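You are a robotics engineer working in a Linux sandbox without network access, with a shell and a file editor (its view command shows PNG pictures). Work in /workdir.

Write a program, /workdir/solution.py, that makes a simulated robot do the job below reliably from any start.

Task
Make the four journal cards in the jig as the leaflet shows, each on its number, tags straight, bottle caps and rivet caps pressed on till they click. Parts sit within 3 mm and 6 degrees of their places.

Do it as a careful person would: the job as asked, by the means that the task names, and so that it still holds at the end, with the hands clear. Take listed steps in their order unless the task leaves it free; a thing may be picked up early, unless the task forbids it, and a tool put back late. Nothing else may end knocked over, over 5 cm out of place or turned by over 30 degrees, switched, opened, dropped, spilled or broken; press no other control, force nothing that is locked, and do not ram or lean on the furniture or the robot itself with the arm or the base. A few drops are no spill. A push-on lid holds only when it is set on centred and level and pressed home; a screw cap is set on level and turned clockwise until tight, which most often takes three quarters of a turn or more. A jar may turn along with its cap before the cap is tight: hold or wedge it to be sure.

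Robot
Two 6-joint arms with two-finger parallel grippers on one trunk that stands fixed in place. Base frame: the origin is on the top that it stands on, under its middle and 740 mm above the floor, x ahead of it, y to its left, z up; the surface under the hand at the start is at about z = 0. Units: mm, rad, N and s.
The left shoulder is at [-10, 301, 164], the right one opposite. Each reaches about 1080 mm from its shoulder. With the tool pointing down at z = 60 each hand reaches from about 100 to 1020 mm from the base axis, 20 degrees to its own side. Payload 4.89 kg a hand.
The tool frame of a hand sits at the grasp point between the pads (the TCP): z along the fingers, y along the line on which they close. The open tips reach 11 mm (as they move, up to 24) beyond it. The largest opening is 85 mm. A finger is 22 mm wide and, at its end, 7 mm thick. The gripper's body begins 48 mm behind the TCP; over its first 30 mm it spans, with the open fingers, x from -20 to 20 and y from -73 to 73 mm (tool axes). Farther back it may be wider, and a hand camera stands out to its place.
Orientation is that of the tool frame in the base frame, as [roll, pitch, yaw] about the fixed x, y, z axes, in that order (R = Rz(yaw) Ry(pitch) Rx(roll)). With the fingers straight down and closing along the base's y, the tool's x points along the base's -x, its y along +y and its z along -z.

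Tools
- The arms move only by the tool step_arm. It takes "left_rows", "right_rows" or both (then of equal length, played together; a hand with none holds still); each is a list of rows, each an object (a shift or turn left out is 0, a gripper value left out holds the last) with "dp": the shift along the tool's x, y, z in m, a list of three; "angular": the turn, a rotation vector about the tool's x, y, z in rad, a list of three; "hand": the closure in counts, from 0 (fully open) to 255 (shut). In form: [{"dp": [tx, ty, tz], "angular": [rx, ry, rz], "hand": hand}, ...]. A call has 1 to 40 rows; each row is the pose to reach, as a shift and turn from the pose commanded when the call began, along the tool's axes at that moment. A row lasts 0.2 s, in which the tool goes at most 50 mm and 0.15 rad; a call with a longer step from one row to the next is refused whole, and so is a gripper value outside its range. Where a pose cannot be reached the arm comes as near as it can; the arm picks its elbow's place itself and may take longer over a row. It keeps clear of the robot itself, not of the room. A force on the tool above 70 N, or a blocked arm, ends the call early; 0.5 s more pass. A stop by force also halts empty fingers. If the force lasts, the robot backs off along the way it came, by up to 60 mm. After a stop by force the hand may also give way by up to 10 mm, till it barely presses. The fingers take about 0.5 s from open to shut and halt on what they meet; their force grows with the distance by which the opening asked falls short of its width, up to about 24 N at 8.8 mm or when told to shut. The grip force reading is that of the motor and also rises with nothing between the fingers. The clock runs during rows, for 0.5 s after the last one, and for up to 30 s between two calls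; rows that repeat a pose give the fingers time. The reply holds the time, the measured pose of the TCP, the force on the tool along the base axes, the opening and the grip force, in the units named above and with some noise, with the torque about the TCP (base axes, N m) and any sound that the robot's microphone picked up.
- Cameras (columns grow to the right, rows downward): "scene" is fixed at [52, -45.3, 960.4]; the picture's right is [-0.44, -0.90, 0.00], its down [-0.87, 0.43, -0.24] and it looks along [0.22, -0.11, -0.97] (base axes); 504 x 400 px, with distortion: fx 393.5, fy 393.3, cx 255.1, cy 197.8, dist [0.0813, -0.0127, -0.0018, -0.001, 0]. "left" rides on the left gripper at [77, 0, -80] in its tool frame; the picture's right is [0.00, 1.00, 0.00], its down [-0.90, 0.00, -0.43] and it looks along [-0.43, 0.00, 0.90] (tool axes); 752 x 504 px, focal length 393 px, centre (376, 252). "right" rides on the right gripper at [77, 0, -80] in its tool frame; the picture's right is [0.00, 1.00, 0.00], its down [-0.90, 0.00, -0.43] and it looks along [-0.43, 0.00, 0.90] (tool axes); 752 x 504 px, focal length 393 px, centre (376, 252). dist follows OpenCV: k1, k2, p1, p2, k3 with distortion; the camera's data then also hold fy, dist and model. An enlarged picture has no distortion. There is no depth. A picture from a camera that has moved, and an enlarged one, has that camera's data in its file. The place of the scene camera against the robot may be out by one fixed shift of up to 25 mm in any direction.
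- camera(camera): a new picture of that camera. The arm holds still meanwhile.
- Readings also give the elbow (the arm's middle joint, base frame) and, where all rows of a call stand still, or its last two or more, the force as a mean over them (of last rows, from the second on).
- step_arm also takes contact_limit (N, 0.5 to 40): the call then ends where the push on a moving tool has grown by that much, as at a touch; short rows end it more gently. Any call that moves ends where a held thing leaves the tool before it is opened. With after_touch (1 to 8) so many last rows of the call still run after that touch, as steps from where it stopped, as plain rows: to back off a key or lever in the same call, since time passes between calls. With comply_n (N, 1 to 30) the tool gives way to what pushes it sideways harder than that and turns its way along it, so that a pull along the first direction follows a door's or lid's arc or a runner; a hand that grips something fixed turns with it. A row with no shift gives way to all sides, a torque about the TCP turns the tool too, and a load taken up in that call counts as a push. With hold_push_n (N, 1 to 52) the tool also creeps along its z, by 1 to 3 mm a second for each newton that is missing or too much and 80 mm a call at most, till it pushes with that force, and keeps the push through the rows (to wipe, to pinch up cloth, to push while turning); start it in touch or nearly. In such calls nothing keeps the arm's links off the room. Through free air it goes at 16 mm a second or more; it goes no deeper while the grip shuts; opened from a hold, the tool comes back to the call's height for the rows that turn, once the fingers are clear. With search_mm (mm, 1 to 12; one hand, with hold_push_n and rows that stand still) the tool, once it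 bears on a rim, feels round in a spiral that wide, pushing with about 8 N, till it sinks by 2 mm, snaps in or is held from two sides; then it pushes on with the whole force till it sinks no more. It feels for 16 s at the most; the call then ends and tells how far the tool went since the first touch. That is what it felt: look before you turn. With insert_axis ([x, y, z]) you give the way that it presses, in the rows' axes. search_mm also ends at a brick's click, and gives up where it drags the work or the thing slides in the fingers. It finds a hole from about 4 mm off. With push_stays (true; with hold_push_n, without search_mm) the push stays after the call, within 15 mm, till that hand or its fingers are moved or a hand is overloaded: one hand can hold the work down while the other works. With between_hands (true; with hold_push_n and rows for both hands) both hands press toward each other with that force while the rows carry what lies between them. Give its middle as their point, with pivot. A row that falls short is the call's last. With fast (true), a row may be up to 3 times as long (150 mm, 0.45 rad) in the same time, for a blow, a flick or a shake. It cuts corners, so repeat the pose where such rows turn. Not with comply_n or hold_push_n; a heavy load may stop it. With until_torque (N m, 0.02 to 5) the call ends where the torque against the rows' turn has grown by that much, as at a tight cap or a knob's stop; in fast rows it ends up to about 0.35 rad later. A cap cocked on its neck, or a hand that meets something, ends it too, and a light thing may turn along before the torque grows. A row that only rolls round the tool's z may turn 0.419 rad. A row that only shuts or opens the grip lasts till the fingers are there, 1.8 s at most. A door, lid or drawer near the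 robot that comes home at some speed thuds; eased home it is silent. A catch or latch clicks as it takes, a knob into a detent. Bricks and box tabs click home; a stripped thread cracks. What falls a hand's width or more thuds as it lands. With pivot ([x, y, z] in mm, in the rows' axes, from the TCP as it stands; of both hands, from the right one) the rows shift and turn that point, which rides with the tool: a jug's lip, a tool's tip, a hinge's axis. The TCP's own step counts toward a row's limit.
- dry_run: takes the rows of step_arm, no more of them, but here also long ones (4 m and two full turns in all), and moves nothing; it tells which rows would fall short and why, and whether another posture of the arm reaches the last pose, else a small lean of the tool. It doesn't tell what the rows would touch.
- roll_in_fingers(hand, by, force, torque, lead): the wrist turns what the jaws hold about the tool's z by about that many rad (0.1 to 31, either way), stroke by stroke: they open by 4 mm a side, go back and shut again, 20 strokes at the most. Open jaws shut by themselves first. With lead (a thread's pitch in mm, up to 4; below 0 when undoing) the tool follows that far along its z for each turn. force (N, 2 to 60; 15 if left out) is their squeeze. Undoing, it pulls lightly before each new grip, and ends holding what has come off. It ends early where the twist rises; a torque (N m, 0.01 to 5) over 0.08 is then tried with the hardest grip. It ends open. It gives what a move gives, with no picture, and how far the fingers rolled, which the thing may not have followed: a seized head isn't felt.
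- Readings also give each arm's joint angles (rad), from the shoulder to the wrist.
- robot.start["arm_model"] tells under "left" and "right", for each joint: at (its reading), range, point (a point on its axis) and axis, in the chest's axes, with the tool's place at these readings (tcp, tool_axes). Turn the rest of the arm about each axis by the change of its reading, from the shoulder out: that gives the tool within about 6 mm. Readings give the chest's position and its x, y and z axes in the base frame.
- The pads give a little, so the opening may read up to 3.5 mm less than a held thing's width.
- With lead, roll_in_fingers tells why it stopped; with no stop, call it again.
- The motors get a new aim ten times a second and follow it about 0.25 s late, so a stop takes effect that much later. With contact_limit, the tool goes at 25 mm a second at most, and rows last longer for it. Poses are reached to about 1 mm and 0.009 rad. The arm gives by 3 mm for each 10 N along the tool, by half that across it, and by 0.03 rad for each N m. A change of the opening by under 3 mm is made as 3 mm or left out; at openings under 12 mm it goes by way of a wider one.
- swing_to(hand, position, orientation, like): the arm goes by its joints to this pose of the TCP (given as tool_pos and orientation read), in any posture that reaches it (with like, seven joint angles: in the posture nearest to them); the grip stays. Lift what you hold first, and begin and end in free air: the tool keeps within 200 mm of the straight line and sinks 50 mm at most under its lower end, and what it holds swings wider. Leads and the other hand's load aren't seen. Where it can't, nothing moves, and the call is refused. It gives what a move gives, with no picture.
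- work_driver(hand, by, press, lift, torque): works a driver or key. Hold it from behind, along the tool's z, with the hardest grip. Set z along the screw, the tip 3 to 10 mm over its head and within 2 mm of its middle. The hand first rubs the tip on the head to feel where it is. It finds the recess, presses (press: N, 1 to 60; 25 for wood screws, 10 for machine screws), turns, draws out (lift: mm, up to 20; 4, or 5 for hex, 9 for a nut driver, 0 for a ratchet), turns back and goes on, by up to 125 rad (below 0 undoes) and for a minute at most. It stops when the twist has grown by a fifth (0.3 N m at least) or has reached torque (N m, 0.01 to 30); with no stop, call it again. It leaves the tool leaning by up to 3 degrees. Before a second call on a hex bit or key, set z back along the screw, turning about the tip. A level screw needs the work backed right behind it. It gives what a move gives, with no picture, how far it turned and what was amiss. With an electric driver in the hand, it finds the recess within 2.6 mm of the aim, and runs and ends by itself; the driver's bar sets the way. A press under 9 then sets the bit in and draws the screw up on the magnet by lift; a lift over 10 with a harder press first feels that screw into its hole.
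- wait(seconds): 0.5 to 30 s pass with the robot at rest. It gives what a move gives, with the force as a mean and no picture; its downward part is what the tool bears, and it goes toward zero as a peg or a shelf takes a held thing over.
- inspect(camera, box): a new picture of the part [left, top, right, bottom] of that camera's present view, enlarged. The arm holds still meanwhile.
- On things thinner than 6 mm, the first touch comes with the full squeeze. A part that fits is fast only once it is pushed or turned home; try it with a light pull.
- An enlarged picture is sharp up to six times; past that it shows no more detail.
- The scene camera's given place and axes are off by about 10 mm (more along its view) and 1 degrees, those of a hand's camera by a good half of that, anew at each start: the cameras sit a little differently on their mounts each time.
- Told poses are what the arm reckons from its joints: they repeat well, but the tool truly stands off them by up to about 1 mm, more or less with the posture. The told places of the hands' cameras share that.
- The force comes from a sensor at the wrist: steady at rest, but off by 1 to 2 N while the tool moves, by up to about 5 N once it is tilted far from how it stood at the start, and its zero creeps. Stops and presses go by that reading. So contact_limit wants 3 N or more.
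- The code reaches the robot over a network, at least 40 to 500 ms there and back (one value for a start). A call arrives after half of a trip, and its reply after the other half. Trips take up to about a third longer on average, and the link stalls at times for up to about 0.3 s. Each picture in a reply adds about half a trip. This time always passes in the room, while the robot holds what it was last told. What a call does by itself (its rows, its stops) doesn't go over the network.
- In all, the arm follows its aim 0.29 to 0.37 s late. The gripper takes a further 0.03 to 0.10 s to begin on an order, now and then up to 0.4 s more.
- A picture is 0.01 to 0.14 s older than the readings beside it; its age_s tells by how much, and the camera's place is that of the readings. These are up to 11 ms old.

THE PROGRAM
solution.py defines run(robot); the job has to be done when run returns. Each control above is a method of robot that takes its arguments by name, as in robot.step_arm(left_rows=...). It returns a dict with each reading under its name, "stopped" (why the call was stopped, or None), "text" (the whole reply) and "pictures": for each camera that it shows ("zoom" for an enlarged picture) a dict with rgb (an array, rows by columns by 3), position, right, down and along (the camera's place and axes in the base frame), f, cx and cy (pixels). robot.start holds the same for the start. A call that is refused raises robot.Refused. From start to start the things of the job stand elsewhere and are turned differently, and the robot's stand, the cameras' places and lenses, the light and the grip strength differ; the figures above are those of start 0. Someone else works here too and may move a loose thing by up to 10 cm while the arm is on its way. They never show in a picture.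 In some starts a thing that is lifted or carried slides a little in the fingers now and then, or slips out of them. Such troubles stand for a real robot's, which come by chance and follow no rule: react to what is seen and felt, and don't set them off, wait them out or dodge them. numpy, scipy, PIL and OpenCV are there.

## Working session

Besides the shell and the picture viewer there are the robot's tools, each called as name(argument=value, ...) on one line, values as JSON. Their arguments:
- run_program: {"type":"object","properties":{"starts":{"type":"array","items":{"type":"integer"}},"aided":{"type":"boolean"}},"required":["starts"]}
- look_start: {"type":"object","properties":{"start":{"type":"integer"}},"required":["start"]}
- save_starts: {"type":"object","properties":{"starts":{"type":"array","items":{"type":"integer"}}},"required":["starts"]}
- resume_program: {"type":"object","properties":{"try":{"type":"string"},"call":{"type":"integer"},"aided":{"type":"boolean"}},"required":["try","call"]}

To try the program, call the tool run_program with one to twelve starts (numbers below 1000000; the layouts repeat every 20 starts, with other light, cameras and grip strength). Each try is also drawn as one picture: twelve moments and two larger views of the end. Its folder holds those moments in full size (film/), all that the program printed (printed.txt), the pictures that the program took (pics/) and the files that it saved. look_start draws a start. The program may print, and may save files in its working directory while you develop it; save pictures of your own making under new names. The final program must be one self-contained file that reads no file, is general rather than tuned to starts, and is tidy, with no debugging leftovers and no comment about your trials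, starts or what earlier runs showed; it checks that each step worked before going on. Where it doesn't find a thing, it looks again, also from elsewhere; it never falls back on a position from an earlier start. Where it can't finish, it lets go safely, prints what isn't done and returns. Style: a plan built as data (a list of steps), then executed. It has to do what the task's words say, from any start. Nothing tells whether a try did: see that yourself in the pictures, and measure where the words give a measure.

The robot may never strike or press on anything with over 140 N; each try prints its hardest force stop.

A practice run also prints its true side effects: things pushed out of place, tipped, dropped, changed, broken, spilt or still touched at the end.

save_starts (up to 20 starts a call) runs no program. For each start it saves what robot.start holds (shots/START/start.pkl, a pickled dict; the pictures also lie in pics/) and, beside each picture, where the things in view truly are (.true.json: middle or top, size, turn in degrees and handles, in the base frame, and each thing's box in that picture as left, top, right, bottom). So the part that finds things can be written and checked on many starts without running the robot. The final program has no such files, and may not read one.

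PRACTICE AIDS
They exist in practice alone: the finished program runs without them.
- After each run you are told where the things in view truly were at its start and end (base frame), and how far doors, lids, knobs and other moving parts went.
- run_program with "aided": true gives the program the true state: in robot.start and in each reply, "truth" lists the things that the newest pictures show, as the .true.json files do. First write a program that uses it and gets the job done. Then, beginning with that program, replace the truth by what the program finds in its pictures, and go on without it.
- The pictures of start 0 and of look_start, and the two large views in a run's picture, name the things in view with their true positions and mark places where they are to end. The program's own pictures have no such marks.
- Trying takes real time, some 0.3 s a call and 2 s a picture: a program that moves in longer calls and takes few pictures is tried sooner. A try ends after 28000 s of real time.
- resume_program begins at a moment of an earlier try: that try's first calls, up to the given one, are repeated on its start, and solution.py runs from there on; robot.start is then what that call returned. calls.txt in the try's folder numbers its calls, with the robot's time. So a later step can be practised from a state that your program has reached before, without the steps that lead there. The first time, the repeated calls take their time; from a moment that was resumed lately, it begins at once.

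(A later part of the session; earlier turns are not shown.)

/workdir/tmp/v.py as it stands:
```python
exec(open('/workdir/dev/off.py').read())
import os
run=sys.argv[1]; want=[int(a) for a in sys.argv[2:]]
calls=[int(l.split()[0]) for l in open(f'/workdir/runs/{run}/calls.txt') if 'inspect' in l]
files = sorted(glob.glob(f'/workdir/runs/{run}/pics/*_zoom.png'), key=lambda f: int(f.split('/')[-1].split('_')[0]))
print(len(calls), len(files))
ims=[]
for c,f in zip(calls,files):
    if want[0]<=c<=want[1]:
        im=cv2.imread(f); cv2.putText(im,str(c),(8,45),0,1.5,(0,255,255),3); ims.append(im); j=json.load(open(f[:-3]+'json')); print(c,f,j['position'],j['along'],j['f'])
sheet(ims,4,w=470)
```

run_program(starts=[332,333,334,335,336,337,338,339,340,341,342,343])

```text
start 332: the program ran to its end; ended at 1062 s after 587 calls; force stops 0; side effects: none; picture: runs/056_start332/film.png
truly, at the start (base frame, mm): number eight card middle [371.0, 137.0, 23.0], turned -90.0 degrees; yellow daisy middle [296.0, -358.0, 19.0], turned -87.0 degrees; wish tag middle [439.0, 126.0, 19.0], turned -90.0 degrees; number five card middle [285.0, 137.0, 23.0], turned -90.0 degrees; white daisy middle [432.0, -351.0, 19.0], turned -87.0 degrees; wish tag middle [439.0, 36.0, 19.0], turned -90.0 degrees; number three card middle [371.0, 25.0, 23.0], turned -90.0 degrees; orange daisy middle [228.0, -361.0, 19.0], turned -87.0 degrees; wish tag middle [489.0, 126.0, 19.0], turned -90.0 degrees; number nine card middle [285.0, 25.0, 23.0], turned -90.0 degrees; pink daisy middle [364.0, -354.0, 19.0], turned -87.0 degrees; wish tag middle [489.0, 36.0, 19.0], turned -90.0 degrees; navy bottle cap middle [231.0, -427.0, 19.0], turned -87.0 degrees; brass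 rivet cap middle [173.0, -199.0, 5.0], turned -7.0 degrees; navy bottle cap middle [299.0, -424.0, 19.0], turned -87.0 degrees; brass rivet cap middle [593.0, -434.0, 5.0], turned 72.0 degrees
truly, at the end (base frame, mm): number eight card middle [381.0, -104.0, 26.0], turned -90.0 degrees; yellow daisy middle [381.0, -84.0, 25.0], turned -90.0 degrees; wish tag middle [274.0, -127.0, 25.0], turned -90.0 degrees; number five card middle [382.0, -215.0, 26.0], turned -90.0 degrees; white daisy middle [382.0, -195.0, 25.0], turned -90.0 degrees; wish tag middle [366.0, -127.0, 25.0], turned -92.0 degrees; number three card middle [289.0, -104.0, 26.0], turned -90.0 degrees; orange daisy middle [289.0, -85.0, 25.0], turned -89.0 degrees; wish tag middle [274.0, -237.0, 25.0], turned -90.0 degrees; number nine card middle [290.0, -214.0, 26.0], turned -90.0 degrees; pink daisy middle [289.0, -193.0, 25.0], turned -90.0 degrees; wish tag middle [367.0, -238.0, 25.0], turned -88.0 degrees; navy bottle cap middle [290.0, -194.0, 30.0], turned -89.0 degrees; brass rivet cap middle [367.0, -226.0, 31.0], turned 38.0 degrees; navy bottle cap middle [289.0, -84.0, 30.0], turned -89.0 degrees; brass rivet cap middle [275.0, -225.0, 31.0], turned -78.0 degrees
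Mishap: rivet cap on card 5 (the fingers did not close squarely on the rivet cap).
Mishap: rivet cap on card 5 (the rivet cap is not where it was).
All four cards are made.

start 333: the program ran to its end; ended at 1160 s after 556 calls; force stops 0; side effects: none; picture: runs/056_start333/film.png
truly, at the start (base frame, mm): number eight card middle [343.0, -154.0, 23.0], turned -96.0 degrees; yellow daisy middle [276.0, -631.0, 19.0], turned -89.0 degrees; wish tag middle [410.0, -172.0, 19.0], turned -96.0 degrees; number five card middle [257.0, -145.0, 23.0], turned -96.0 degrees; white daisy middle [412.0, -627.0, 19.0], turned -89.0 degrees; number three card middle [332.0, -265.0, 23.0], turned -96.0 degrees; orange daisy middle [209.0, -632.0, 19.0], turned -89.0 degrees; wish tag middle [459.0, -177.0, 19.0], turned -96.0 degrees; number nine card middle [246.0, -256.0, 23.0], turned -96.0 degrees; pink daisy middle [344.0, -629.0, 19.0], turned -89.0 degrees; wish tag middle [450.0, -266.0, 19.0], turned -96.0 degrees; navy bottle cap middle [210.0, -698.0, 19.0], turned -89.0 degrees; brass rivet cap middle [411.0, -801.0, 5.0], turned -41.0 degrees; navy bottle cap middle [278.0, -697.0, 19.0], turned -89.0 degrees; brass rivet cap middle [318.0, -747.0, 14.0], turned 31.0 degrees; navy bottle cap middle [346.0, -695.0, 19.0], turned -89.0 degrees
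truly, at the end (base frame, mm): number eight card middle [382.0, -405.0, 26.0], turned -90.0 degrees; yellow daisy middle [382.0, -385.0, 25.0], turned -90.0 degrees; wish tag middle [275.0, -428.0, 25.0], turned -90.0 degrees; number five card middle [382.0, -515.0, 26.0], turned -90.0 degrees; white daisy middle [381.0, -494.0, 25.0], turned -90.0 degrees; wish tag middle [366.0, -428.0, 25.0], turned -91.0 degrees; number three card middle [290.0, -405.0, 26.0], turned -90.0 degrees; orange daisy middle [290.0, -384.0, 25.0], turned -90.0 degrees; wish tag middle [274.0, -538.0, 25.0], turned -90.0 degrees; number nine card middle [289.0, -515.0, 26.0], turned -90.0 degrees; pink daisy middle [289.0, -495.0, 25.0], turned -90.0 degrees; wish tag middle [366.0, -538.0, 25.0], turned -90.0 degrees; navy bottle cap middle [289.0, -495.0, 30.0], turned -90.0 degrees; brass rivet cap middle [367.0, -526.0, 31.0], turned -129.0 degrees; navy bottle cap middle [290.0, -385.0, 30.0], turned -89.0 degrees; brass rivet cap middle [367.0, -416.0, 31.0], turned -57.0 degrees
All four cards are made.

start 334: the program ran to its end; ended at 1096 s after 573 calls; force stops 0; side effects: none; picture: runs/056_start334/film.png
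truly, at the start (base frame, mm): number eight card middle [322.0, -150.0, 23.0], turned -92.0 degrees; yellow daisy middle [316.0, -637.0, 19.0], turned -90.0 degrees; wish tag middle [389.0, -163.0, 19.0], turned -92.0 degrees; number five card middle [236.0, -148.0, 23.0], turned -92.0 degrees; white daisy middle [452.0, -637.0, 19.0], turned -90.0 degrees; wish tag middle [387.0, -253.0, 19.0], turned -92.0 degrees; number three card middle [318.0, -262.0, 23.0], turned -92.0 degrees; orange daisy middle [248.0, -637.0, 19.0], turned -90.0 degrees; wish tag middle [439.0, -165.0, 19.0], turned -92.0 degrees; number nine card middle [232.0, -260.0, 23.0], turned -92.0 degrees; pink daisy middle [384.0, -637.0, 19.0], turned -90.0 degrees; wish tag middle [437.0, -255.0, 19.0], turned -92.0 degrees; navy bottle cap middle [248.0, -703.0, 19.0], turned -90.0 degrees; brass rivet cap middle [631.0, -759.0, 5.0], turned -12.0 degrees; navy bottle cap middle [316.0, -703.0, 19.0], turned -90.0 degrees; brass rivet cap middle [97.0, -611.0, 5.0], turned 71.0 degrees
truly, at the end (base frame, mm): number eight card middle [382.0, -405.0, 26.0], turned -90.0 degrees; yellow daisy middle [382.0, -385.0, 25.0], turned -91.0 degrees; wish tag middle [274.0, -428.0, 25.0], turned -90.0 degrees; number five card middle [382.0, -515.0, 26.0], turned -90.0 degrees; white daisy middle [382.0, -495.0, 25.0], turned -91.0 degrees; wish tag middle [366.0, -428.0, 25.0], turned -90.0 degrees; number three card middle [289.0, -405.0, 26.0], turned -90.0 degrees; orange daisy middle [290.0, -385.0, 25.0], turned -89.0 degrees; wish tag middle [274.0, -538.0, 25.0], turned -90.0 degrees; number nine card middle [289.0, -515.0, 26.0], turned -90.0 degrees; pink daisy middle [289.0,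 -495.0, 25.0], turned -90.0 degrees; wish tag middle [367.0, -538.0, 25.0], turned -90.0 degrees; navy bottle cap middle [289.0, -385.0, 30.0], turned -90.0 degrees; brass rivet cap middle [274.0, -526.0, 31.0], turned 179.0 degrees; navy bottle cap middle [382.0, -495.0, 30.0], turned -91.0 degrees; brass rivet cap middle [367.0, -416.0, 31.0], turned 142.0 degrees
All four cards are made.

start 335: the program ran to its end; ended at 1062 s after 601 calls; force stops 0; side effects: none; picture: runs/056_start335/film.png
truly, at the start (base frame, mm): number eight card middle [350.0, 156.0, 23.0], turned -91.0 degrees; yellow daisy middle [301.0, -323.0, 19.0], turned -92.0 degrees; wish tag middle [418.0, 144.0, 19.0], turned -91.0 degrees; number five card middle [264.0, 157.0, 23.0], turned -91.0 degrees; white daisy middle [437.0, -329.0, 19.0], turned -92.0 degrees; wish tag middle [416.0, 54.0, 19.0], turned -91.0 degrees; number three card middle [348.0, 44.0, 23.0], turned -91.0 degrees; orange daisy middle [233.0, -321.0, 19.0], turned -92.0 degrees; wish tag middle [468.0, 143.0, 19.0], turned -91.0 degrees; number nine card middle [262.0, 45.0, 23.0], turned -91.0 degrees; pink daisy middle [369.0, -326.0, 19.0], turned -92.0 degrees; wish tag middle [466.0, 53.0, 19.0], turned -91.0 degrees; navy bottle cap middle [231.0, -387.0, 19.0], turned -92.0 degrees; brass rivet cap middle [612.0, -435.0, 5.0], turned 159.0 degrees; navy bottle cap middle [299.0, -389.0, 19.0], turned -92.0 degrees; brass rivet cap middle [226.0, -210.0, 5.0], turned 42.0 degrees
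truly, at the end (base frame, mm): number eight card middle [382.0, -104.0, 26.0], turned -90.0 degrees; yellow daisy middle [382.0, -85.0, 25.0], turned -89.0 degrees; wish tag middle [274.0, -128.0, 25.0], turned -90.0 degrees; number five card middle [381.0, -214.0, 26.0], turned -90.0 degrees; white daisy middle [381.0, -195.0, 25.0], turned -91.0 degrees; wish tag middle [367.0, -127.0, 25.0], turned -90.0 degrees; number three card middle [289.0, -105.0, 26.0], turned -90.0 degrees; orange daisy middle [290.0, -85.0, 25.0], turned -91.0 degrees; wish tag middle [275.0, -238.0, 25.0], turned -89.0 degrees; number nine card middle [289.0, -215.0, 26.0], turned -90.0 degrees; pink daisy middle [290.0, -195.0, 25.0], turned -90.0 degrees; wish tag middle [366.0, -237.0, 25.0], turned -89.0 degrees; navy bottle cap middle [289.0, -195.0, 30.0], turned -90.0 degrees; brass rivet cap middle [275.0, -226.0, 31.0], turned -167.0 degrees; navy bottle cap middle [289.0, -85.0, 30.0], turned -90.0 degrees; brass rivet cap middle [366.0, -115.0, 31.0], turned -46.0 degrees
All four cards are made.

start 336: the program ran to its end; ended at 979 s after 585 calls; force stops 0; side effects: none; picture: runs/056_start336/film.png
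truly, at the start (base frame, mm): number eight card middle [355.0, 161.0, 23.0], turned -93.0 degrees; yellow daisy middle [280.0, -354.0, 19.0], turned -81.0 degrees; wish tag middle [422.0, 146.0, 19.0], turned -93.0 degrees; number five card middle [269.0, 165.0, 23.0], turned -93.0 degrees; white daisy middle [415.0, -333.0, 19.0], turned -81.0 degrees; wish tag middle [417.0, 56.0, 19.0], turned -93.0 degrees; number three card middle [349.0, 49.0, 23.0], turned -93.0 degrees; orange daisy middle [213.0, -364.0, 19.0], turned -81.0 degrees; wish tag middle [472.0, 144.0, 19.0], turned -93.0 degrees; number nine card middle [263.0, 54.0, 23.0], turned -93.0 degrees; pink daisy middle [347.0, -343.0, 19.0], turned -81.0 degrees; wish tag middle [467.0, 54.0, 19.0], turned -93.0 degrees; navy bottle cap middle [223.0, -429.0, 19.0], turned -81.0 degrees; brass rivet cap middle [169.0, -149.0, 5.0], turned -61.0 degrees; navy bottle cap middle [290.0, -419.0, 19.0], turned -81.0 degrees; brass rivet cap middle [492.0, -325.0, 5.0], turned 111.0 degrees
truly, at the end (base frame, mm): number eight card middle [382.0, -104.0, 26.0], turned -90.0 degrees; yellow daisy middle [381.0, -83.0, 25.0], turned -90.0 degrees; wish tag middle [275.0, -127.0, 25.0], turned -89.0 degrees; number five card middle [381.0, -214.0, 26.0], turned -90.0 degrees; white daisy middle [382.0, -194.0, 25.0], turned -90.0 degrees; wish tag middle [366.0, -127.0, 25.0], turned -92.0 degrees; number three card middle [289.0, -105.0, 26.0], turned -90.0 degrees; orange daisy middle [290.0, -85.0, 25.0], turned -91.0 degrees; wish tag middle [275.0, -238.0, 25.0], turned -90.0 degrees; number nine card middle [289.0, -215.0, 26.0], turned -90.0 degrees; pink daisy middle [290.0, -195.0, 25.0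], turned -89.0 degrees; wish tag middle [367.0, -238.0, 25.0], turned -90.0 degrees; navy bottle cap middle [289.0, -195.0, 30.0], turned -98.0 degrees; brass rivet cap middle [274.0, -116.0, 31.0], turned -172.0 degrees; navy bottle cap middle [289.0, -85.0, 30.0], turned -79.0 degrees; brass rivet cap middle [274.0, -226.0, 31.0], turned 21.0 degrees
Mishap: rivet cap on card 3 (the rivet cap is not in the fingers).
All four cards are made.

start 337: the program ran to its end; ended at 977 s after 546 calls; force stops 0; side effects: none; picture: runs/056_start337/film.png
truly, at the start (base frame, mm): number eight card middle [342.0, 156.0, 23.0], turned -91.0 degrees; yellow daisy middle [316.0, -337.0, 19.0], turned -90.0 degrees; wish tag middle [409.0, 144.0, 19.0], turned -91.0 degrees; number five card middle [256.0, 157.0, 23.0], turned -91.0 degrees; white daisy middle [452.0, -337.0, 19.0], turned -90.0 degrees; wish tag middle [408.0, 54.0, 19.0], turned -91.0 degrees; number three card middle [340.0, 44.0, 23.0], turned -91.0 degrees; orange daisy middle [248.0, -337.0, 19.0], turned -90.0 degrees; wish tag middle [459.0, 143.0, 19.0], turned -91.0 degrees; number nine card middle [254.0, 45.0, 23.0], turned -91.0 degrees; pink daisy middle [384.0, -337.0, 19.0], turned -90.0 degrees; wish tag middle [458.0, 53.0, 19.0], turned -91.0 degrees; navy bottle cap middle [248.0, -403.0, 19.0], turned -90.0 degrees; brass rivet cap middle [463.0, -218.0, 5.0], turned 99.0 degrees; navy bottle cap middle [316.0, -403.0, 19.0], turned -90.0 degrees; brass rivet cap middle [191.0, -171.0, 5.0], turned -12.0 degrees
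truly, at the end (base frame, mm): number eight card middle [381.0, -104.0, 26.0], turned -90.0 degrees; yellow daisy middle [381.0, -84.0, 25.0], turned -91.0 degrees; wish tag middle [274.0, -128.0, 25.0], turned -91.0 degrees; number five card middle [382.0, -214.0, 26.0], turned -90.0 degrees; white daisy middle [381.0, -194.0, 25.0], turned -90.0 degrees; wish tag middle [365.0, -126.0, 25.0], turned -93.0 degrees; number three card middle [290.0, -105.0, 26.0], turned -90.0 degrees; orange daisy middle [290.0, -85.0, 25.0], turned -91.0 degrees; wish tag middle [274.0, -237.0, 25.0], turned -90.0 degrees; number nine card middle [289.0, -214.0, 26.0], turned -90.0 degrees; pink daisy middle [289.0, -194.0, 25.0], turned -90.0 degrees; wish tag middle [367.0, -237.0, 25.0], turned -90.0 degrees; navy bottle cap middle [290.0, -85.0, 30.0], turned -90.0 degrees; brass rivet cap middle [366.0, -115.0, 31.0], turned 10.0 degrees; navy bottle cap middle [382.0, -194.0, 30.0], turned -94.0 degrees; brass rivet cap middle [367.0, -225.0, 31.0], turned -104.0 degrees
All four cards are made.

start 338: the program ran to its end; ended at 1366 s after 648 calls; force stops 0; side effects: none; picture: runs/056_start338/film.png
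truly, at the start (base frame, mm): number eight card middle [368.0, 151.0, 23.0], turned -92.0 degrees; yellow daisy middle [316.0, -337.0, 19.0], turned -90.0 degrees; wish tag middle [436.0, 137.0, 19.0], turned -92.0 degrees; number five card middle [282.0, 153.0, 23.0], turned -92.0 degrees; white daisy middle [452.0, -337.0, 19.0], turned -90.0 degrees; wish tag middle [433.0, 47.0, 19.0], turned -92.0 degrees; number three card middle [364.0, 39.0, 23.0], turned -92.0 degrees; orange daisy middle [248.0, -337.0, 19.0], turned -90.0 degrees; wish tag middle [486.0, 136.0, 19.0], turned -92.0 degrees; number nine card middle [278.0, 41.0, 23.0], turned -92.0 degrees; pink daisy middle [384.0, -337.0, 19.0], turned -90.0 degrees; wish tag middle [483.0, 46.0, 19.0], turned -92.0 degrees; navy bottle cap middle [248.0, -403.0, 19.0], turned -90.0 degrees; brass rivet cap middle [285.0, -454.0, 14.0], turned 28.0 degrees; navy bottle cap middle [316.0, -403.0, 19.0], turned -90.0 degrees; brass rivet cap middle [454.0, -507.0, 5.0], turned 173.0 degrees
truly, at the end (base frame, mm): number eight card middle [381.0, -105.0, 26.0], turned -90.0 degrees; yellow daisy middle [382.0, -84.0, 25.0], turned -89.0 degrees; wish tag middle [274.0, -128.0, 25.0], turned -90.0 degrees; number five card middle [381.0, -215.0, 26.0], turned -90.0 degrees; white daisy middle [381.0, -195.0, 25.0], turned -90.0 degrees; wish tag middle [366.0, -127.0, 25.0], turned -90.0 degrees; number three card middle [290.0, -105.0, 26.0], turned -90.0 degrees; orange daisy middle [289.0, -85.0, 25.0], turned -90.0 degrees; wish tag middle [274.0, -238.0, 25.0], turned -90.0 degrees; number nine card middle [290.0, -215.0, 26.0], turned -90.0 degrees; pink daisy middle [290.0, -194.0, 25.0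], turned -92.0 degrees; wish tag middle [367.0, -238.0, 25.0], turned -90.0 degrees; navy bottle cap middle [290.0, -85.0, 30.0], turned -88.0 degrees; brass rivet cap middle [275.0, -116.0, 31.0], turned -59.0 degrees; navy bottle cap middle [381.0, -195.0, 30.0], turned -90.0 degrees; brass rivet cap middle [275.0, -226.0, 31.0], turned 82.0 degrees
Mishap: rivet cap on card 5 (the fingers did not close squarely on the rivet cap).
Mishap: rivet cap on card 5 (the rivet cap is not where it was).
Mishap: rivet cap on card 9 (the rivet cap sits askew in the fingers).
All four cards are made.

start 339: the program ran to its end; ended at 1178 s after 624 calls; force stops 0; side effects: none; picture: runs/056_start339/film.png
truly, at the start (base frame, mm): number eight card middle [338.0, 146.0, 23.0], turned -93.0 degrees; yellow daisy middle [322.0, -346.0, 19.0], turned -91.0 degrees; wish tag middle [406.0, 132.0, 19.0], turned -93.0 degrees; number five card middle [252.0, 150.0, 23.0], turned -93.0 degrees; white daisy middle [458.0, -348.0, 19.0], turned -91.0 degrees; wish tag middle [402.0, 42.0, 19.0], turned -93.0 degrees; number three card middle [333.0, 35.0, 23.0], turned -93.0 degrees; orange daisy middle [254.0, -345.0, 19.0], turned -91.0 degrees; wish tag middle [456.0, 130.0, 19.0], turned -93.0 degrees; number nine card middle [247.0, 38.0, 23.0], turned -93.0 degrees; pink daisy middle [390.0, -347.0, 19.0], turned -91.0 degrees; wish tag middle [452.0, 40.0, 19.0], turned -93.0 degrees; navy bottle cap middle [253.0, -411.0, 19.0], turned -91.0 degrees; brass rivet cap middle [147.0, -124.0, 5.0], turned -132.0 degrees; navy bottle cap middle [321.0, -412.0, 19.0], turned -91.0 degrees; brass rivet cap middle [478.0, -476.0, 14.0], turned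 -137.0 degrees
truly, at the end (base frame, mm): number eight card middle [382.0, -105.0, 26.0], turned -90.0 degrees; yellow daisy middle [382.0, -84.0, 25.0], turned -92.0 degrees; wish tag middle [274.0, -128.0, 25.0], turned -90.0 degrees; number five card middle [382.0, -215.0, 26.0], turned -90.0 degrees; white daisy middle [381.0, -195.0, 25.0], turned -91.0 degrees; wish tag middle [366.0, -127.0, 25.0], turned -90.0 degrees; number three card middle [290.0, -105.0, 26.0], turned -90.0 degrees; orange daisy middle [290.0, -85.0, 25.0], turned -91.0 degrees; wish tag middle [274.0, -237.0, 25.0], turned -92.0 degrees; number nine card middle [289.0, -214.0, 26.0], turned -90.0 degrees; pink daisy middle [289.0, -194.0, 25.0], turned -90.0 degrees; wish tag middle [367.0, -238.0, 25.0], turned -90.0 degrees; navy bottle cap middle [290.0, -85.0, 30.0], turned -91.0 degrees; brass rivet cap middle [367.0, -116.0, 31.0], turned 140.0 degrees; navy bottle cap middle [382.0, -195.0, 30.0], turned -94.0 degrees; brass rivet cap middle [275.0, -116.0, 31.0], turned -59.0 degrees
All four cards are made.

start 340: the program ran to its end; ended at 997 s after 592 calls; force stops 0; side effects: none; picture: runs/056_start340/film.png
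truly, at the start (base frame, mm): number eight card middle [284.0, 146.0, 23.0], turned -83.0 degrees; yellow daisy middle [316.0, -337.0, 19.0], turned -90.0 degrees; wish tag middle [353.0, 143.0, 19.0], turned -83.0 degrees; number five card middle [198.0, 136.0, 23.0], turned -83.0 degrees; white daisy middle [452.0, -337.0, 19.0], turned -90.0 degrees; wish tag middle [363.0, 54.0, 19.0], turned -83.0 degrees; number three card middle [297.0, 35.0, 23.0], turned -83.0 degrees; orange daisy middle [248.0, -337.0, 19.0], turned -90.0 degrees; wish tag middle [402.0, 149.0, 19.0], turned -83.0 degrees; number nine card middle [211.0, 25.0, 23.0], turned -83.0 degrees; pink daisy middle [384.0, -337.0, 19.0], turned -90.0 degrees; wish tag middle [413.0, 60.0, 19.0], turned -83.0 degrees; navy bottle cap middle [248.0, -403.0, 19.0], turned -90.0 degrees; brass rivet cap middle [285.0, -440.0, 14.0], turned -152.0 degrees; navy bottle cap middle [316.0, -403.0, 19.0], turned -90.0 degrees; brass rivet cap middle [290.0, -507.0, 5.0], turned -166.0 degrees
truly, at the end (base frame, mm): number eight card middle [382.0, -105.0, 26.0], turned -90.0 degrees; yellow daisy middle [381.0, -85.0, 25.0], turned -90.0 degrees; wish tag middle [275.0, -128.0, 25.0], turned -90.0 degrees; number five card middle [382.0, -215.0, 26.0], turned -90.0 degrees; white daisy middle [381.0, -194.0, 25.0], turned -89.0 degrees; wish tag middle [367.0, -127.0, 25.0], turned -88.0 degrees; number three card middle [290.0, -105.0, 26.0], turned -90.0 degrees; orange daisy middle [289.0, -85.0, 25.0], turned -90.0 degrees; wish tag middle [274.0, -238.0, 25.0], turned -91.0 degrees; number nine card middle [289.0, -215.0, 26.0], turned -90.0 degrees; pink daisy middle [289.0, -194.0, 25.0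], turned -90.0 degrees; wish tag middle [367.0, -238.0, 25.0], turned -89.0 degrees; navy bottle cap middle [290.0, -85.0, 30.0], turned -86.0 degrees; brass rivet cap middle [275.0, -116.0, 31.0], turned 118.0 degrees; navy bottle cap middle [382.0, -195.0, 30.0], turned -89.0 degrees; brass rivet cap middle [274.0, -226.0, 31.0], turned -105.0 degrees
Mishap: tag on card 3 (the fingers did not close squarely on the tag).
All four cards are made.

start 341: the program ran to its end; ended at 1096 s after 614 calls; force stops 0; side effects: none; picture: runs/056_start341/film.png
truly, at the start (base frame, mm): number eight card middle [340.0, 145.0, 23.0], turned -85.0 degrees; yellow daisy middle [248.0, -324.0, 19.0], turned -95.0 degrees; wish tag middle [408.0, 140.0, 19.0], turned -85.0 degrees; number five card middle [254.0, 137.0, 23.0], turned -85.0 degrees; white daisy middle [383.0, -335.0, 19.0], turned -95.0 degrees; wish tag middle [416.0, 50.0, 19.0], turned -85.0 degrees; number three card middle [350.0, 33.0, 23.0], turned -85.0 degrees; orange daisy middle [180.0, -318.0, 19.0], turned -95.0 degrees; wish tag middle [458.0, 145.0, 19.0], turned -85.0 degrees; number nine card middle [264.0, 25.0, 23.0], turned -85.0 degrees; pink daisy middle [316.0, -329.0, 19.0], turned -95.0 degrees; wish tag middle [466.0, 55.0, 19.0], turned -85.0 degrees; navy bottle cap middle [175.0, -384.0, 19.0], turned -95.0 degrees; brass rivet cap middle [528.0, -420.0, 5.0], turned 73.0 degrees; navy bottle cap middle [242.0, -389.0, 19.0], turned -95.0 degrees; brass rivet cap middle [119.0, -160.0, 5.0], turned 22.0 degrees
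truly, at the end (base frame, mm): number eight card middle [382.0, -104.0, 26.0], turned -90.0 degrees; yellow daisy middle [382.0, -84.0, 25.0], turned -90.0 degrees; wish tag middle [275.0, -127.0, 25.0], turned -90.0 degrees; number five card middle [382.0, -215.0, 26.0], turned -90.0 degrees; white daisy middle [382.0, -195.0, 25.0], turned -90.0 degrees; wish tag middle [366.0, -127.0, 25.0], turned -90.0 degrees; number three card middle [289.0, -104.0, 26.0], turned -90.0 degrees; orange daisy middle [290.0, -83.0, 25.0], turned -88.0 degrees; wish tag middle [275.0, -238.0, 25.0], turned -91.0 degrees; number nine card middle [290.0, -215.0, 26.0], turned -90.0 degrees; pink daisy middle [290.0, -194.0, 25.0], turned -91.0 degrees; wish tag middle [367.0, -238.0, 25.0], turned -89.0 degrees; navy bottle cap middle [290.0, -195.0, 30.0], turned -89.0 degrees; brass rivet cap middle [275.0, -226.0, 31.0], turned 106.0 degrees; navy bottle cap middle [289.0, -84.0, 30.0], turned -78.0 degrees; brass rivet cap middle [274.0, -115.0, 31.0], turned -69.0 degrees
Mishap: bottle cap on card 8 (the bottle cap did not settle in its place).
Mishap: bottle cap on card 3 (the bottle cap did not settle in its place).
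All four cards are made.

start 342: the program ran to its end; ended at 1298 s after 646 calls; force stops 0; side effects: none; picture: runs/056_start342/film.png
truly, at the start (base frame, mm): number eight card middle [356.0, 151.0, 23.0], turned -91.0 degrees; yellow daisy middle [316.0, -337.0, 19.0], turned -90.0 degrees; wish tag middle [424.0, 139.0, 19.0], turned -91.0 degrees; number five card middle [270.0, 152.0, 23.0], turned -91.0 degrees; white daisy middle [452.0, -337.0, 19.0], turned -90.0 degrees; wish tag middle [423.0, 49.0, 19.0], turned -91.0 degrees; number three card middle [355.0, 39.0, 23.0], turned -91.0 degrees; orange daisy middle [248.0, -337.0, 19.0], turned -90.0 degrees; wish tag middle [474.0, 139.0, 19.0], turned -91.0 degrees; number nine card middle [269.0, 40.0, 23.0], turned -91.0 degrees; pink daisy middle [384.0, -337.0, 19.0], turned -90.0 degrees; wish tag middle [473.0, 49.0, 19.0], turned -91.0 degrees; navy bottle cap middle [248.0, -403.0, 19.0], turned -90.0 degrees; brass rivet cap middle [163.0, -344.0, 5.0], turned -44.0 degrees; navy bottle cap middle [316.0, -403.0, 19.0], turned -90.0 degrees; brass rivet cap middle [472.0, -248.0, 5.0], turned 79.0 degrees
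truly, at the end (base frame, mm): number eight card middle [381.0, -104.0, 26.0], turned -90.0 degrees; yellow daisy middle [381.0, -84.0, 25.0], turned -91.0 degrees; wish tag middle [274.0, -127.0, 25.0], turned -90.0 degrees; number five card middle [382.0, -214.0, 26.0], turned -90.0 degrees; white daisy middle [381.0, -194.0, 25.0], turned -89.0 degrees; wish tag middle [366.0, -126.0, 25.0], turned -90.0 degrees; number three card middle [290.0, -104.0, 26.0], turned -90.0 degrees; orange daisy middle [290.0, -84.0, 25.0], turned -91.0 degrees; wish tag middle [275.0, -238.0, 25.0], turned -88.0 degrees; number nine card middle [290.0, -215.0, 26.0], turned -90.0 degrees; pink daisy middle [289.0, -194.0, 25.0], turned -90.0 degrees; wish tag middle [367.0, -237.0, 25.0], turned -91.0 degrees; navy bottle cap middle [290.0, -84.0, 30.0], turned -89.0 degrees; brass rivet cap middle [367.0, -225.0, 31.0], turned -139.0 degrees; navy bottle cap middle [382.0, -194.0, 30.0], turned -90.0 degrees; brass rivet cap middle [366.0, -115.0, 31.0], turned -12.0 degrees
Not done: rivet cap on card 9 (the rivet cap cannot be found).

start 343: the program ran to its end; ended at 1363 s after 680 calls; force stops 0; side effects: none; picture: runs/056_start343/film.png
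truly, at the start (base frame, mm): number eight card middle [279.0, 137.0, 23.0], turned -87.0 degrees; yellow daisy middle [316.0, -337.0, 19.0], turned -90.0 degrees; wish tag middle [347.0, 129.0, 19.0], turned -87.0 degrees; number five card middle [193.0, 133.0, 23.0], turned -87.0 degrees; white daisy middle [452.0, -337.0, 19.0], turned -90.0 degrees; wish tag middle [351.0, 39.0, 19.0], turned -87.0 degrees; number three card middle [284.0, 25.0, 23.0], turned -87.0 degrees; orange daisy middle [248.0, -337.0, 19.0], turned -90.0 degrees; wish tag middle [397.0, 131.0, 19.0], turned -87.0 degrees; number nine card middle [198.0, 21.0, 23.0], turned -87.0 degrees; pink daisy middle [384.0, -337.0, 19.0], turned -90.0 degrees; wish tag middle [401.0, 41.0, 19.0], turned -87.0 degrees; navy bottle cap middle [248.0, -403.0, 19.0], turned -90.0 degrees; brass rivet cap middle [493.0, -183.0, 5.0], turned 70.0 degrees; navy bottle cap middle [316.0, -403.0, 19.0], turned -90.0 degrees; brass rivet cap middle [490.0, -282.0, 5.0], turned -145.0 degrees
truly, at the end (base frame, mm): number eight card middle [381.0, -104.0, 26.0], turned -90.0 degrees; yellow daisy middle [381.0, -85.0, 25.0], turned -90.0 degrees; wish tag middle [274.0, -128.0, 25.0], turned -90.0 degrees; number five card middle [382.0, -214.0, 26.0], turned -90.0 degrees; white daisy middle [382.0, -194.0, 25.0], turned -90.0 degrees; wish tag middle [367.0, -127.0, 25.0], turned -89.0 degrees; number three card middle [289.0, -105.0, 26.0], turned -90.0 degrees; orange daisy middle [290.0, -85.0, 25.0], turned -90.0 degrees; wish tag middle [275.0, -238.0, 25.0], turned -88.0 degrees; number nine card middle [290.0, -215.0, 26.0], turned -90.0 degrees; pink daisy middle [290.0, -195.0, 25.0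], turned -91.0 degrees; wish tag middle [366.0, -237.0, 25.0], turned -91.0 degrees; navy bottle cap middle [289.0, -85.0, 30.0], turned -89.0 degrees; brass rivet cap middle [366.0, -115.0, 31.0], turned -18.0 degrees; navy bottle cap middle [382.0, -194.0, 30.0], turned -90.0 degrees; brass rivet cap middle [367.0, -225.0, 31.0], turned 126.0 degrees
Mishap: rivet cap on card 3 (the rivet cap is not in the fingers).
All four cards are made.
```

```bash
cd /workdir && cmp solution.py runs/056_start342/solution.py && cp solution.py solution_v56.py; cat runs/056_start342/printed.txt; python tmp/v.py 056_start342 0 700 | cut -c1-150 | sed -n '1,34p'; echo ...; python tmp/v.py 056_start342 560 700 | cut -c1-150; sed -n '/^def spot/,/^def identify/p' src/e_shot.py
```

```text
Not done: rivet cap on card 9 (the rivet cap cannot be found).
186 186
6 /workdir/runs/056_start342/pics/008_zoom.png [192.9, -286.3, 640.3] [0.4306, -0.0013, -0.9026] 393.3
8 /workdir/runs/056_start342/pics/010_zoom.png [460.4, -183.2, 290.6] [-0.2148, 0.3771, -0.901] 586.4
10 /workdir/runs/056_start342/pics/013_zoom.png [267.4, -130.6, 227.7] [0.0949, 0.157, -0.983] 479.3
12 /workdir/runs/056_start342/pics/016_zoom.png [323.7, -259.3, 302.8] [0.1828, 0.0037, -0.9831] 939.4
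14 /workdir/runs/056_start342/pics/018_zoom.png [323.8, -62.7, 303.1] [0.1828, 0.003, -0.9831] 938.9
16 /workdir/runs/056_start342/pics/021_zoom.png [267.5, -190.2, 227.1] [0.0883, -0.1579, -0.9835] 477.0
18 /workdir/runs/056_start342/pics/023_zoom.png [460.7, -138.1, 290.5] [-0.2149, -0.3724, -0.9029] 583.0
21 /workdir/runs/056_start342/pics/027_zoom.png [397.6, -160.5, 230.5] [-0.4298, 0.0001, -0.9029] 687.8
24 /workdir/runs/056_start342/pics/032_zoom.png [425.1, -119.6, 302.3] [-0.0909, 0.1558, -0.9836] 559.9
26 /workdir/runs/056_start342/pics/034_zoom.png [269.2, -130.0, 226.9] [0.0904, 0.1548, -0.9838] 477.6
28 /workdir/runs/056_start342/pics/037_zoom.png [325.2, -258.6, 302.9] [0.18, -0.0023, -0.9837] 941.9
30 /workdir/runs/056_start342/pics/039_zoom.png [325.1, -61.2, 302.2] [0.1802, -0.0033, -0.9837] 939.4
32 /workdir/runs/056_start342/pics/042_zoom.png [268.1, -190.4, 226.9] [0.0906, -0.1563, -0.9836] 477.0
34 /workdir/runs/056_start342/pics/044_zoom.png [461.9, -137.4, 289.7] [-0.216, -0.3758, -0.9011] 584.7
36 /workdir/runs/056_start342/pics/047_zoom.png [342.6, -159.5, 239.1] [-0.1803, -0.0036, -0.9836] 719.6
38 /workdir/runs/056_start342/pics/050_zoom.png [509.4, -227.8, 292.9] [0.4097, -0.7136, -0.5683] 1139.2
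40 /workdir/runs/056_start342/pics/052_zoom.png [326.7, -144.6, 292.5] [-0.411, -0.7142, -0.5666] 647.8
42 /workdir/runs/056_start342/pics/055_zoom.png [379.5, -189.6, 364.0] [0.001, -0.6506, -0.7594] 627.3
45 /workdir/runs/056_start342/pics/059_zoom.png [471.6, -276.2, 388.5] [0.4305, 0.0029, -0.9026] 648.6
47 /workdir/runs/056_start342/pics/061_zoom.png [472.3, -166.2, 429.6] [0.093, 0.1596, -0.9828] 505.6
49 /workdir/runs/056_start342/pics/064_zoom.png [365.0, -152.4, 429.6] [0.1828, -0.0032, -0.9831] 675.2
51 /workdir/runs/056_start342/pics/067_zoom.png [367.7, -266.8, 364.1] [-0.5633, 0.3237, -0.7602] 601.1
53 /workdir/runs/056_start342/pics/069_zoom.png [398.0, 110.5, 364.5] [-0.6488, -0.0005, -0.761] 676.5
55 /workdir/runs/056_start342/pics/071_zoom.png [506.5, 109.8, 411.0] [-0.43, 0.0025, -0.9028] 690.6
57 /workdir/runs/056_start342/pics/074_zoom.png [605.8, 110.7, 429.8] [-0.1843, -0.0031, -0.9829] 667.4
59 /workdir/runs/056_start342/pics/077_zoom.png [488.1, -262.1, 364.7] [0.3238, -0.5621, -0.761] 591.5
61 /workdir/runs/056_start342/pics/080_zoom.png [295.7, 109.7, 186.9] [0.0085, 0.4287, -0.9034] 758.3
63 /workdir/runs/056_start342/pics/082_zoom.png [355.5, 73.3, 162.7] [0.0084, 0.4294, -0.9031] 799.3
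70 /workdir/runs/056_start342/pics/090_zoom.png [380.5, -118.8, 186.7] [0.0058, 0.4285, -0.9035] 896.9
72 /workdir/runs/056_start342/pics/092_zoom.png [380.8, -180.6, 162.4] [0.0058, 0.4286, -0.9035] 602.5
77 /workdir/runs/056_start342/pics/098_zoom.png [380.6, -180.9, 161.7] [0.0054, 0.4291, -0.9032] 780.4
79 /workdir/runs/056_start342/pics/101_zoom.png [210.1, 110.7, 187.3] [0.0058, 0.4284, -0.9036] 759.4
81 /workdir/runs/056_start342/pics/103_zoom.png [270.2, 75.3, 161.9] [0.006, 0.429, -0.9033] 792.9
...
186 186
562 /workdir/runs/056_start342/pics/616_zoom.png [365.5, -152.3, 429.8] [0.1839, -0.002, -0.983] 898.9
565 /workdir/runs/056_start342/pics/619_zoom.png [169.5, -431.5, 429.9] [0.0033, 0.1815, -0.9834] 739.4
567 /workdir/runs/056_start342/pics/621_zoom.png [465.4, -154.0, 430.5] [0.1841, -0.0003, -0.9829] 898.9
569 /workdir/runs/056_start342/pics/624_zoom.png [380.2, -431.3, 430.0] [0.0003, 0.1792, -0.9838] 736.9
571 /workdir/runs/056_start342/pics/626_zoom.png [398.1, 110.4, 365.3] [-0.6481, 0.0001, -0.7615] 926.2
573 /workdir/runs/056_start342/pics/628_zoom.png [506.5, 109.4, 412.1] [-0.4279, 0.0006, -0.9038] 933.0
575 /workdir/runs/056_start342/pics/630_zoom.png [597.7, -430.1, 430.1] [-0.091, 0.1561, -0.9836] 578.8
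577 /workdir/runs/056_start342/pics/632_zoom.png [487.8, -262.8, 364.9] [0.3268, -0.563, -0.759] 641.5
579 /workdir/runs/056_start342/pics/634_zoom.png [465.2, 110.2, 412.0] [0.4303, -0.0005, -0.9027] 933.0
581 /workdir/runs/056_start342/pics/636_zoom.png [338.6, -116.2, 204.2] [-0.3246, -0.5597, -0.7626] 782.4
583 /workdir/runs/056_start342/pics/638_zoom.png [270.0, -223.2, 271.2] [0.1812, 0.0018, -0.9835] 2039.7
585 /workdir/runs/056_start342/pics/640_zoom.png [388.5, -286.5, 234.8] [-0.561, 0.3246, -0.7615] 1651.8
587 /workdir/runs/056_start342/pics/643_zoom.png [269.7, -223.8, 270.9] [0.1854, -0.002, -0.9826] 2039.7
589 /workdir/runs/056_start342/pics/645_zoom.png [388.3, -287.9, 235.0] [-0.5585, 0.3269, -0.7623] 1651.8
591 /workdir/runs/056_start342/pics/647_zoom.png [261.8, -225.8, 380.1] [0.1846, -0.0011, -0.9828] 760.3
593 /workdir/runs/056_start342/pics/649_zoom.png [265.1, -133.6, 264.5] [0.1841, -0.0015, -0.9829] 836.4
595 /workdir/runs/056_start342/pics/651_zoom.png [367.5, -267.0, 365.5] [-0.5602, 0.3228, -0.7629] 681.2
597 /workdir/runs/056_start342/pics/653_zoom.png [365.8, -153.7, 430.7] [0.184, -0.0023, -0.9829] 901.0
599 /workdir/runs/056_start342/pics/655_zoom.png [169.9, -431.5, 430.2] [0.0052, 0.1797, -0.9837] 741.2
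601 /workdir/runs/056_start342/pics/657_zoom.png [465.5, -153.4, 429.8] [0.1842, -0.0013, -0.9829] 896.9
603 /workdir/runs/056_start342/pics/660_zoom.png [380.2, -432.5, 430.3] [0.0035, 0.1849, -0.9828] 739.4
605 /workdir/runs/056_start342/pics/662_zoom.png [398.1, 109.5, 365.4] [-0.6479, 0.0023, -0.7617] 930.0
607 /workdir/runs/056_start342/pics/664_zoom.png [507.1, 109.6, 412.0] [-0.4285, -0.0001, -0.9036] 935.0
609 /workdir/runs/056_start342/pics/666_zoom.png [597.4, -430.7, 429.7] [-0.0893, 0.1598, -0.9831] 577.6
611 /workdir/runs/056_start342/pics/668_zoom.png [487.8, -262.6, 365.3] [0.3261, -0.5617, -0.7603] 638.8
613 /workdir/runs/056_start342/pics/670_zoom.png [465.4, 109.8, 411.7] [0.4331, -0.0007, -0.9013] 930.6
615 /workdir/runs/056_start342/pics/672_zoom.png [372.5, -105.1, 261.9] [0.185, -0.0007, -0.9828] 782.4
617 /workdir/runs/056_start342/pics/674_zoom.png [271.6, -41.7, 225.7] [0.5626, -0.3237, -0.7607] 637.4
619 /workdir/runs/056_start342/pics/676_zoom.png [357.0, -128.1, 265.2] [0.1833, 0.0035, -0.983] 1348.4
621 /workdir/runs/056_start342/pics/678_zoom.png [302.7, -17.7, 228.4] [0.3248, -0.5596, -0.7624] 1113.6
623 /workdir/runs/056_start342/pics/680_zoom.png [373.5, -214.6, 261.4] [0.1832, -0.002, -0.9831] 780.4
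625 /workdir/runs/056_start342/pics/682_zoom.png [272.2, -277.8, 225.3] [0.5636, 0.3236, -0.7601] 638.8
627 /workdir/runs/056_start342/pics/684_zoom.png [357.7, -238.4, 265.0] [0.187, -0.002, -0.9824] 1356.7
629 /workdir/runs/056_start342/pics/686_zoom.png [240.1, -238.1, 228.2] [0.6503, -0.0016, -0.7597] 1490.3
631 /workdir/runs/056_start342/pics/688_zoom.png [281.9, -105.2, 261.2] [0.1831, -0.0007, -0.9831] 783.5
633 /workdir/runs/056_start342/pics/691_zoom.png [416.8, -105.1, 225.6] [-0.6454, -0.0011, -0.7639] 890.8
635 /workdir/runs/056_start342/pics/693_zoom.png [265.9, -128.4, 264.6] [0.1833, 0.0024, -0.9831] 1356.7
637 /workdir/runs/056_start342/pics/695_zoom.png [401.7, -128.4, 227.9] [-0.6507, 0.003, -0.7593] 1501.3
639 /workdir/runs/056_start342/pics/697_zoom.png [281.1, -214.9, 262.1] [0.1844, -0.0019, -0.9828] 784.5
641 /workdir/runs/056_start342/pics/699_zoom.png [353.6, -324.9, 225.8] [-0.3215, 0.5616, -0.7624] 643.6
643 /workdir/runs/056_start342/pics/701_zoom.png [267.0, -238.3, 265.3] [0.1797, 0.0004, -0.9837] 1357.6
645 /workdir/runs/056_start342/pics/703_zoom.png [385.2, -301.7, 228.7] [-0.561, 0.325, -0.7614] 1119.9
def spot(shot, kind, centre, reach, leaning=False):
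    """The parts of a kind that a shot shows near centre and at about its height, the clearest first."""
    found, cell = [], 1.5 if kind is CARD else 1.0
    stances = sum(LEANINGS, []) if leaning else [spun(0)]
    for pose, score in seek(shot, kind, centre, reach, cell, count=8, stances=stances):
        if score > 0.28:
            (pose, _), = seek(shot, kind, pose.p, 4, 0.7 * cell, [0], stances=[Pose(np.zeros(3), pose.R)])
            thing = Thing(kind, pose, rough=True)
            if leaning:
                fit(thing, [shot], LOOSE, max(3, kind.radius / 7))
            share, light = fit(thing, [shot], LOOSE if leaning else LEVEL, 2 + leaning), sheen(shot, thing)[:, 1]
            dull = kind is RIVET and light.max() < 1.45 * np.percentile(light, 15)
            if share > (0.62 if dull or leaning else 0.45) and thing.pose.tilt < 44 * DEG and recognise(shot, thing):
                found.append(thing)
    return found
```

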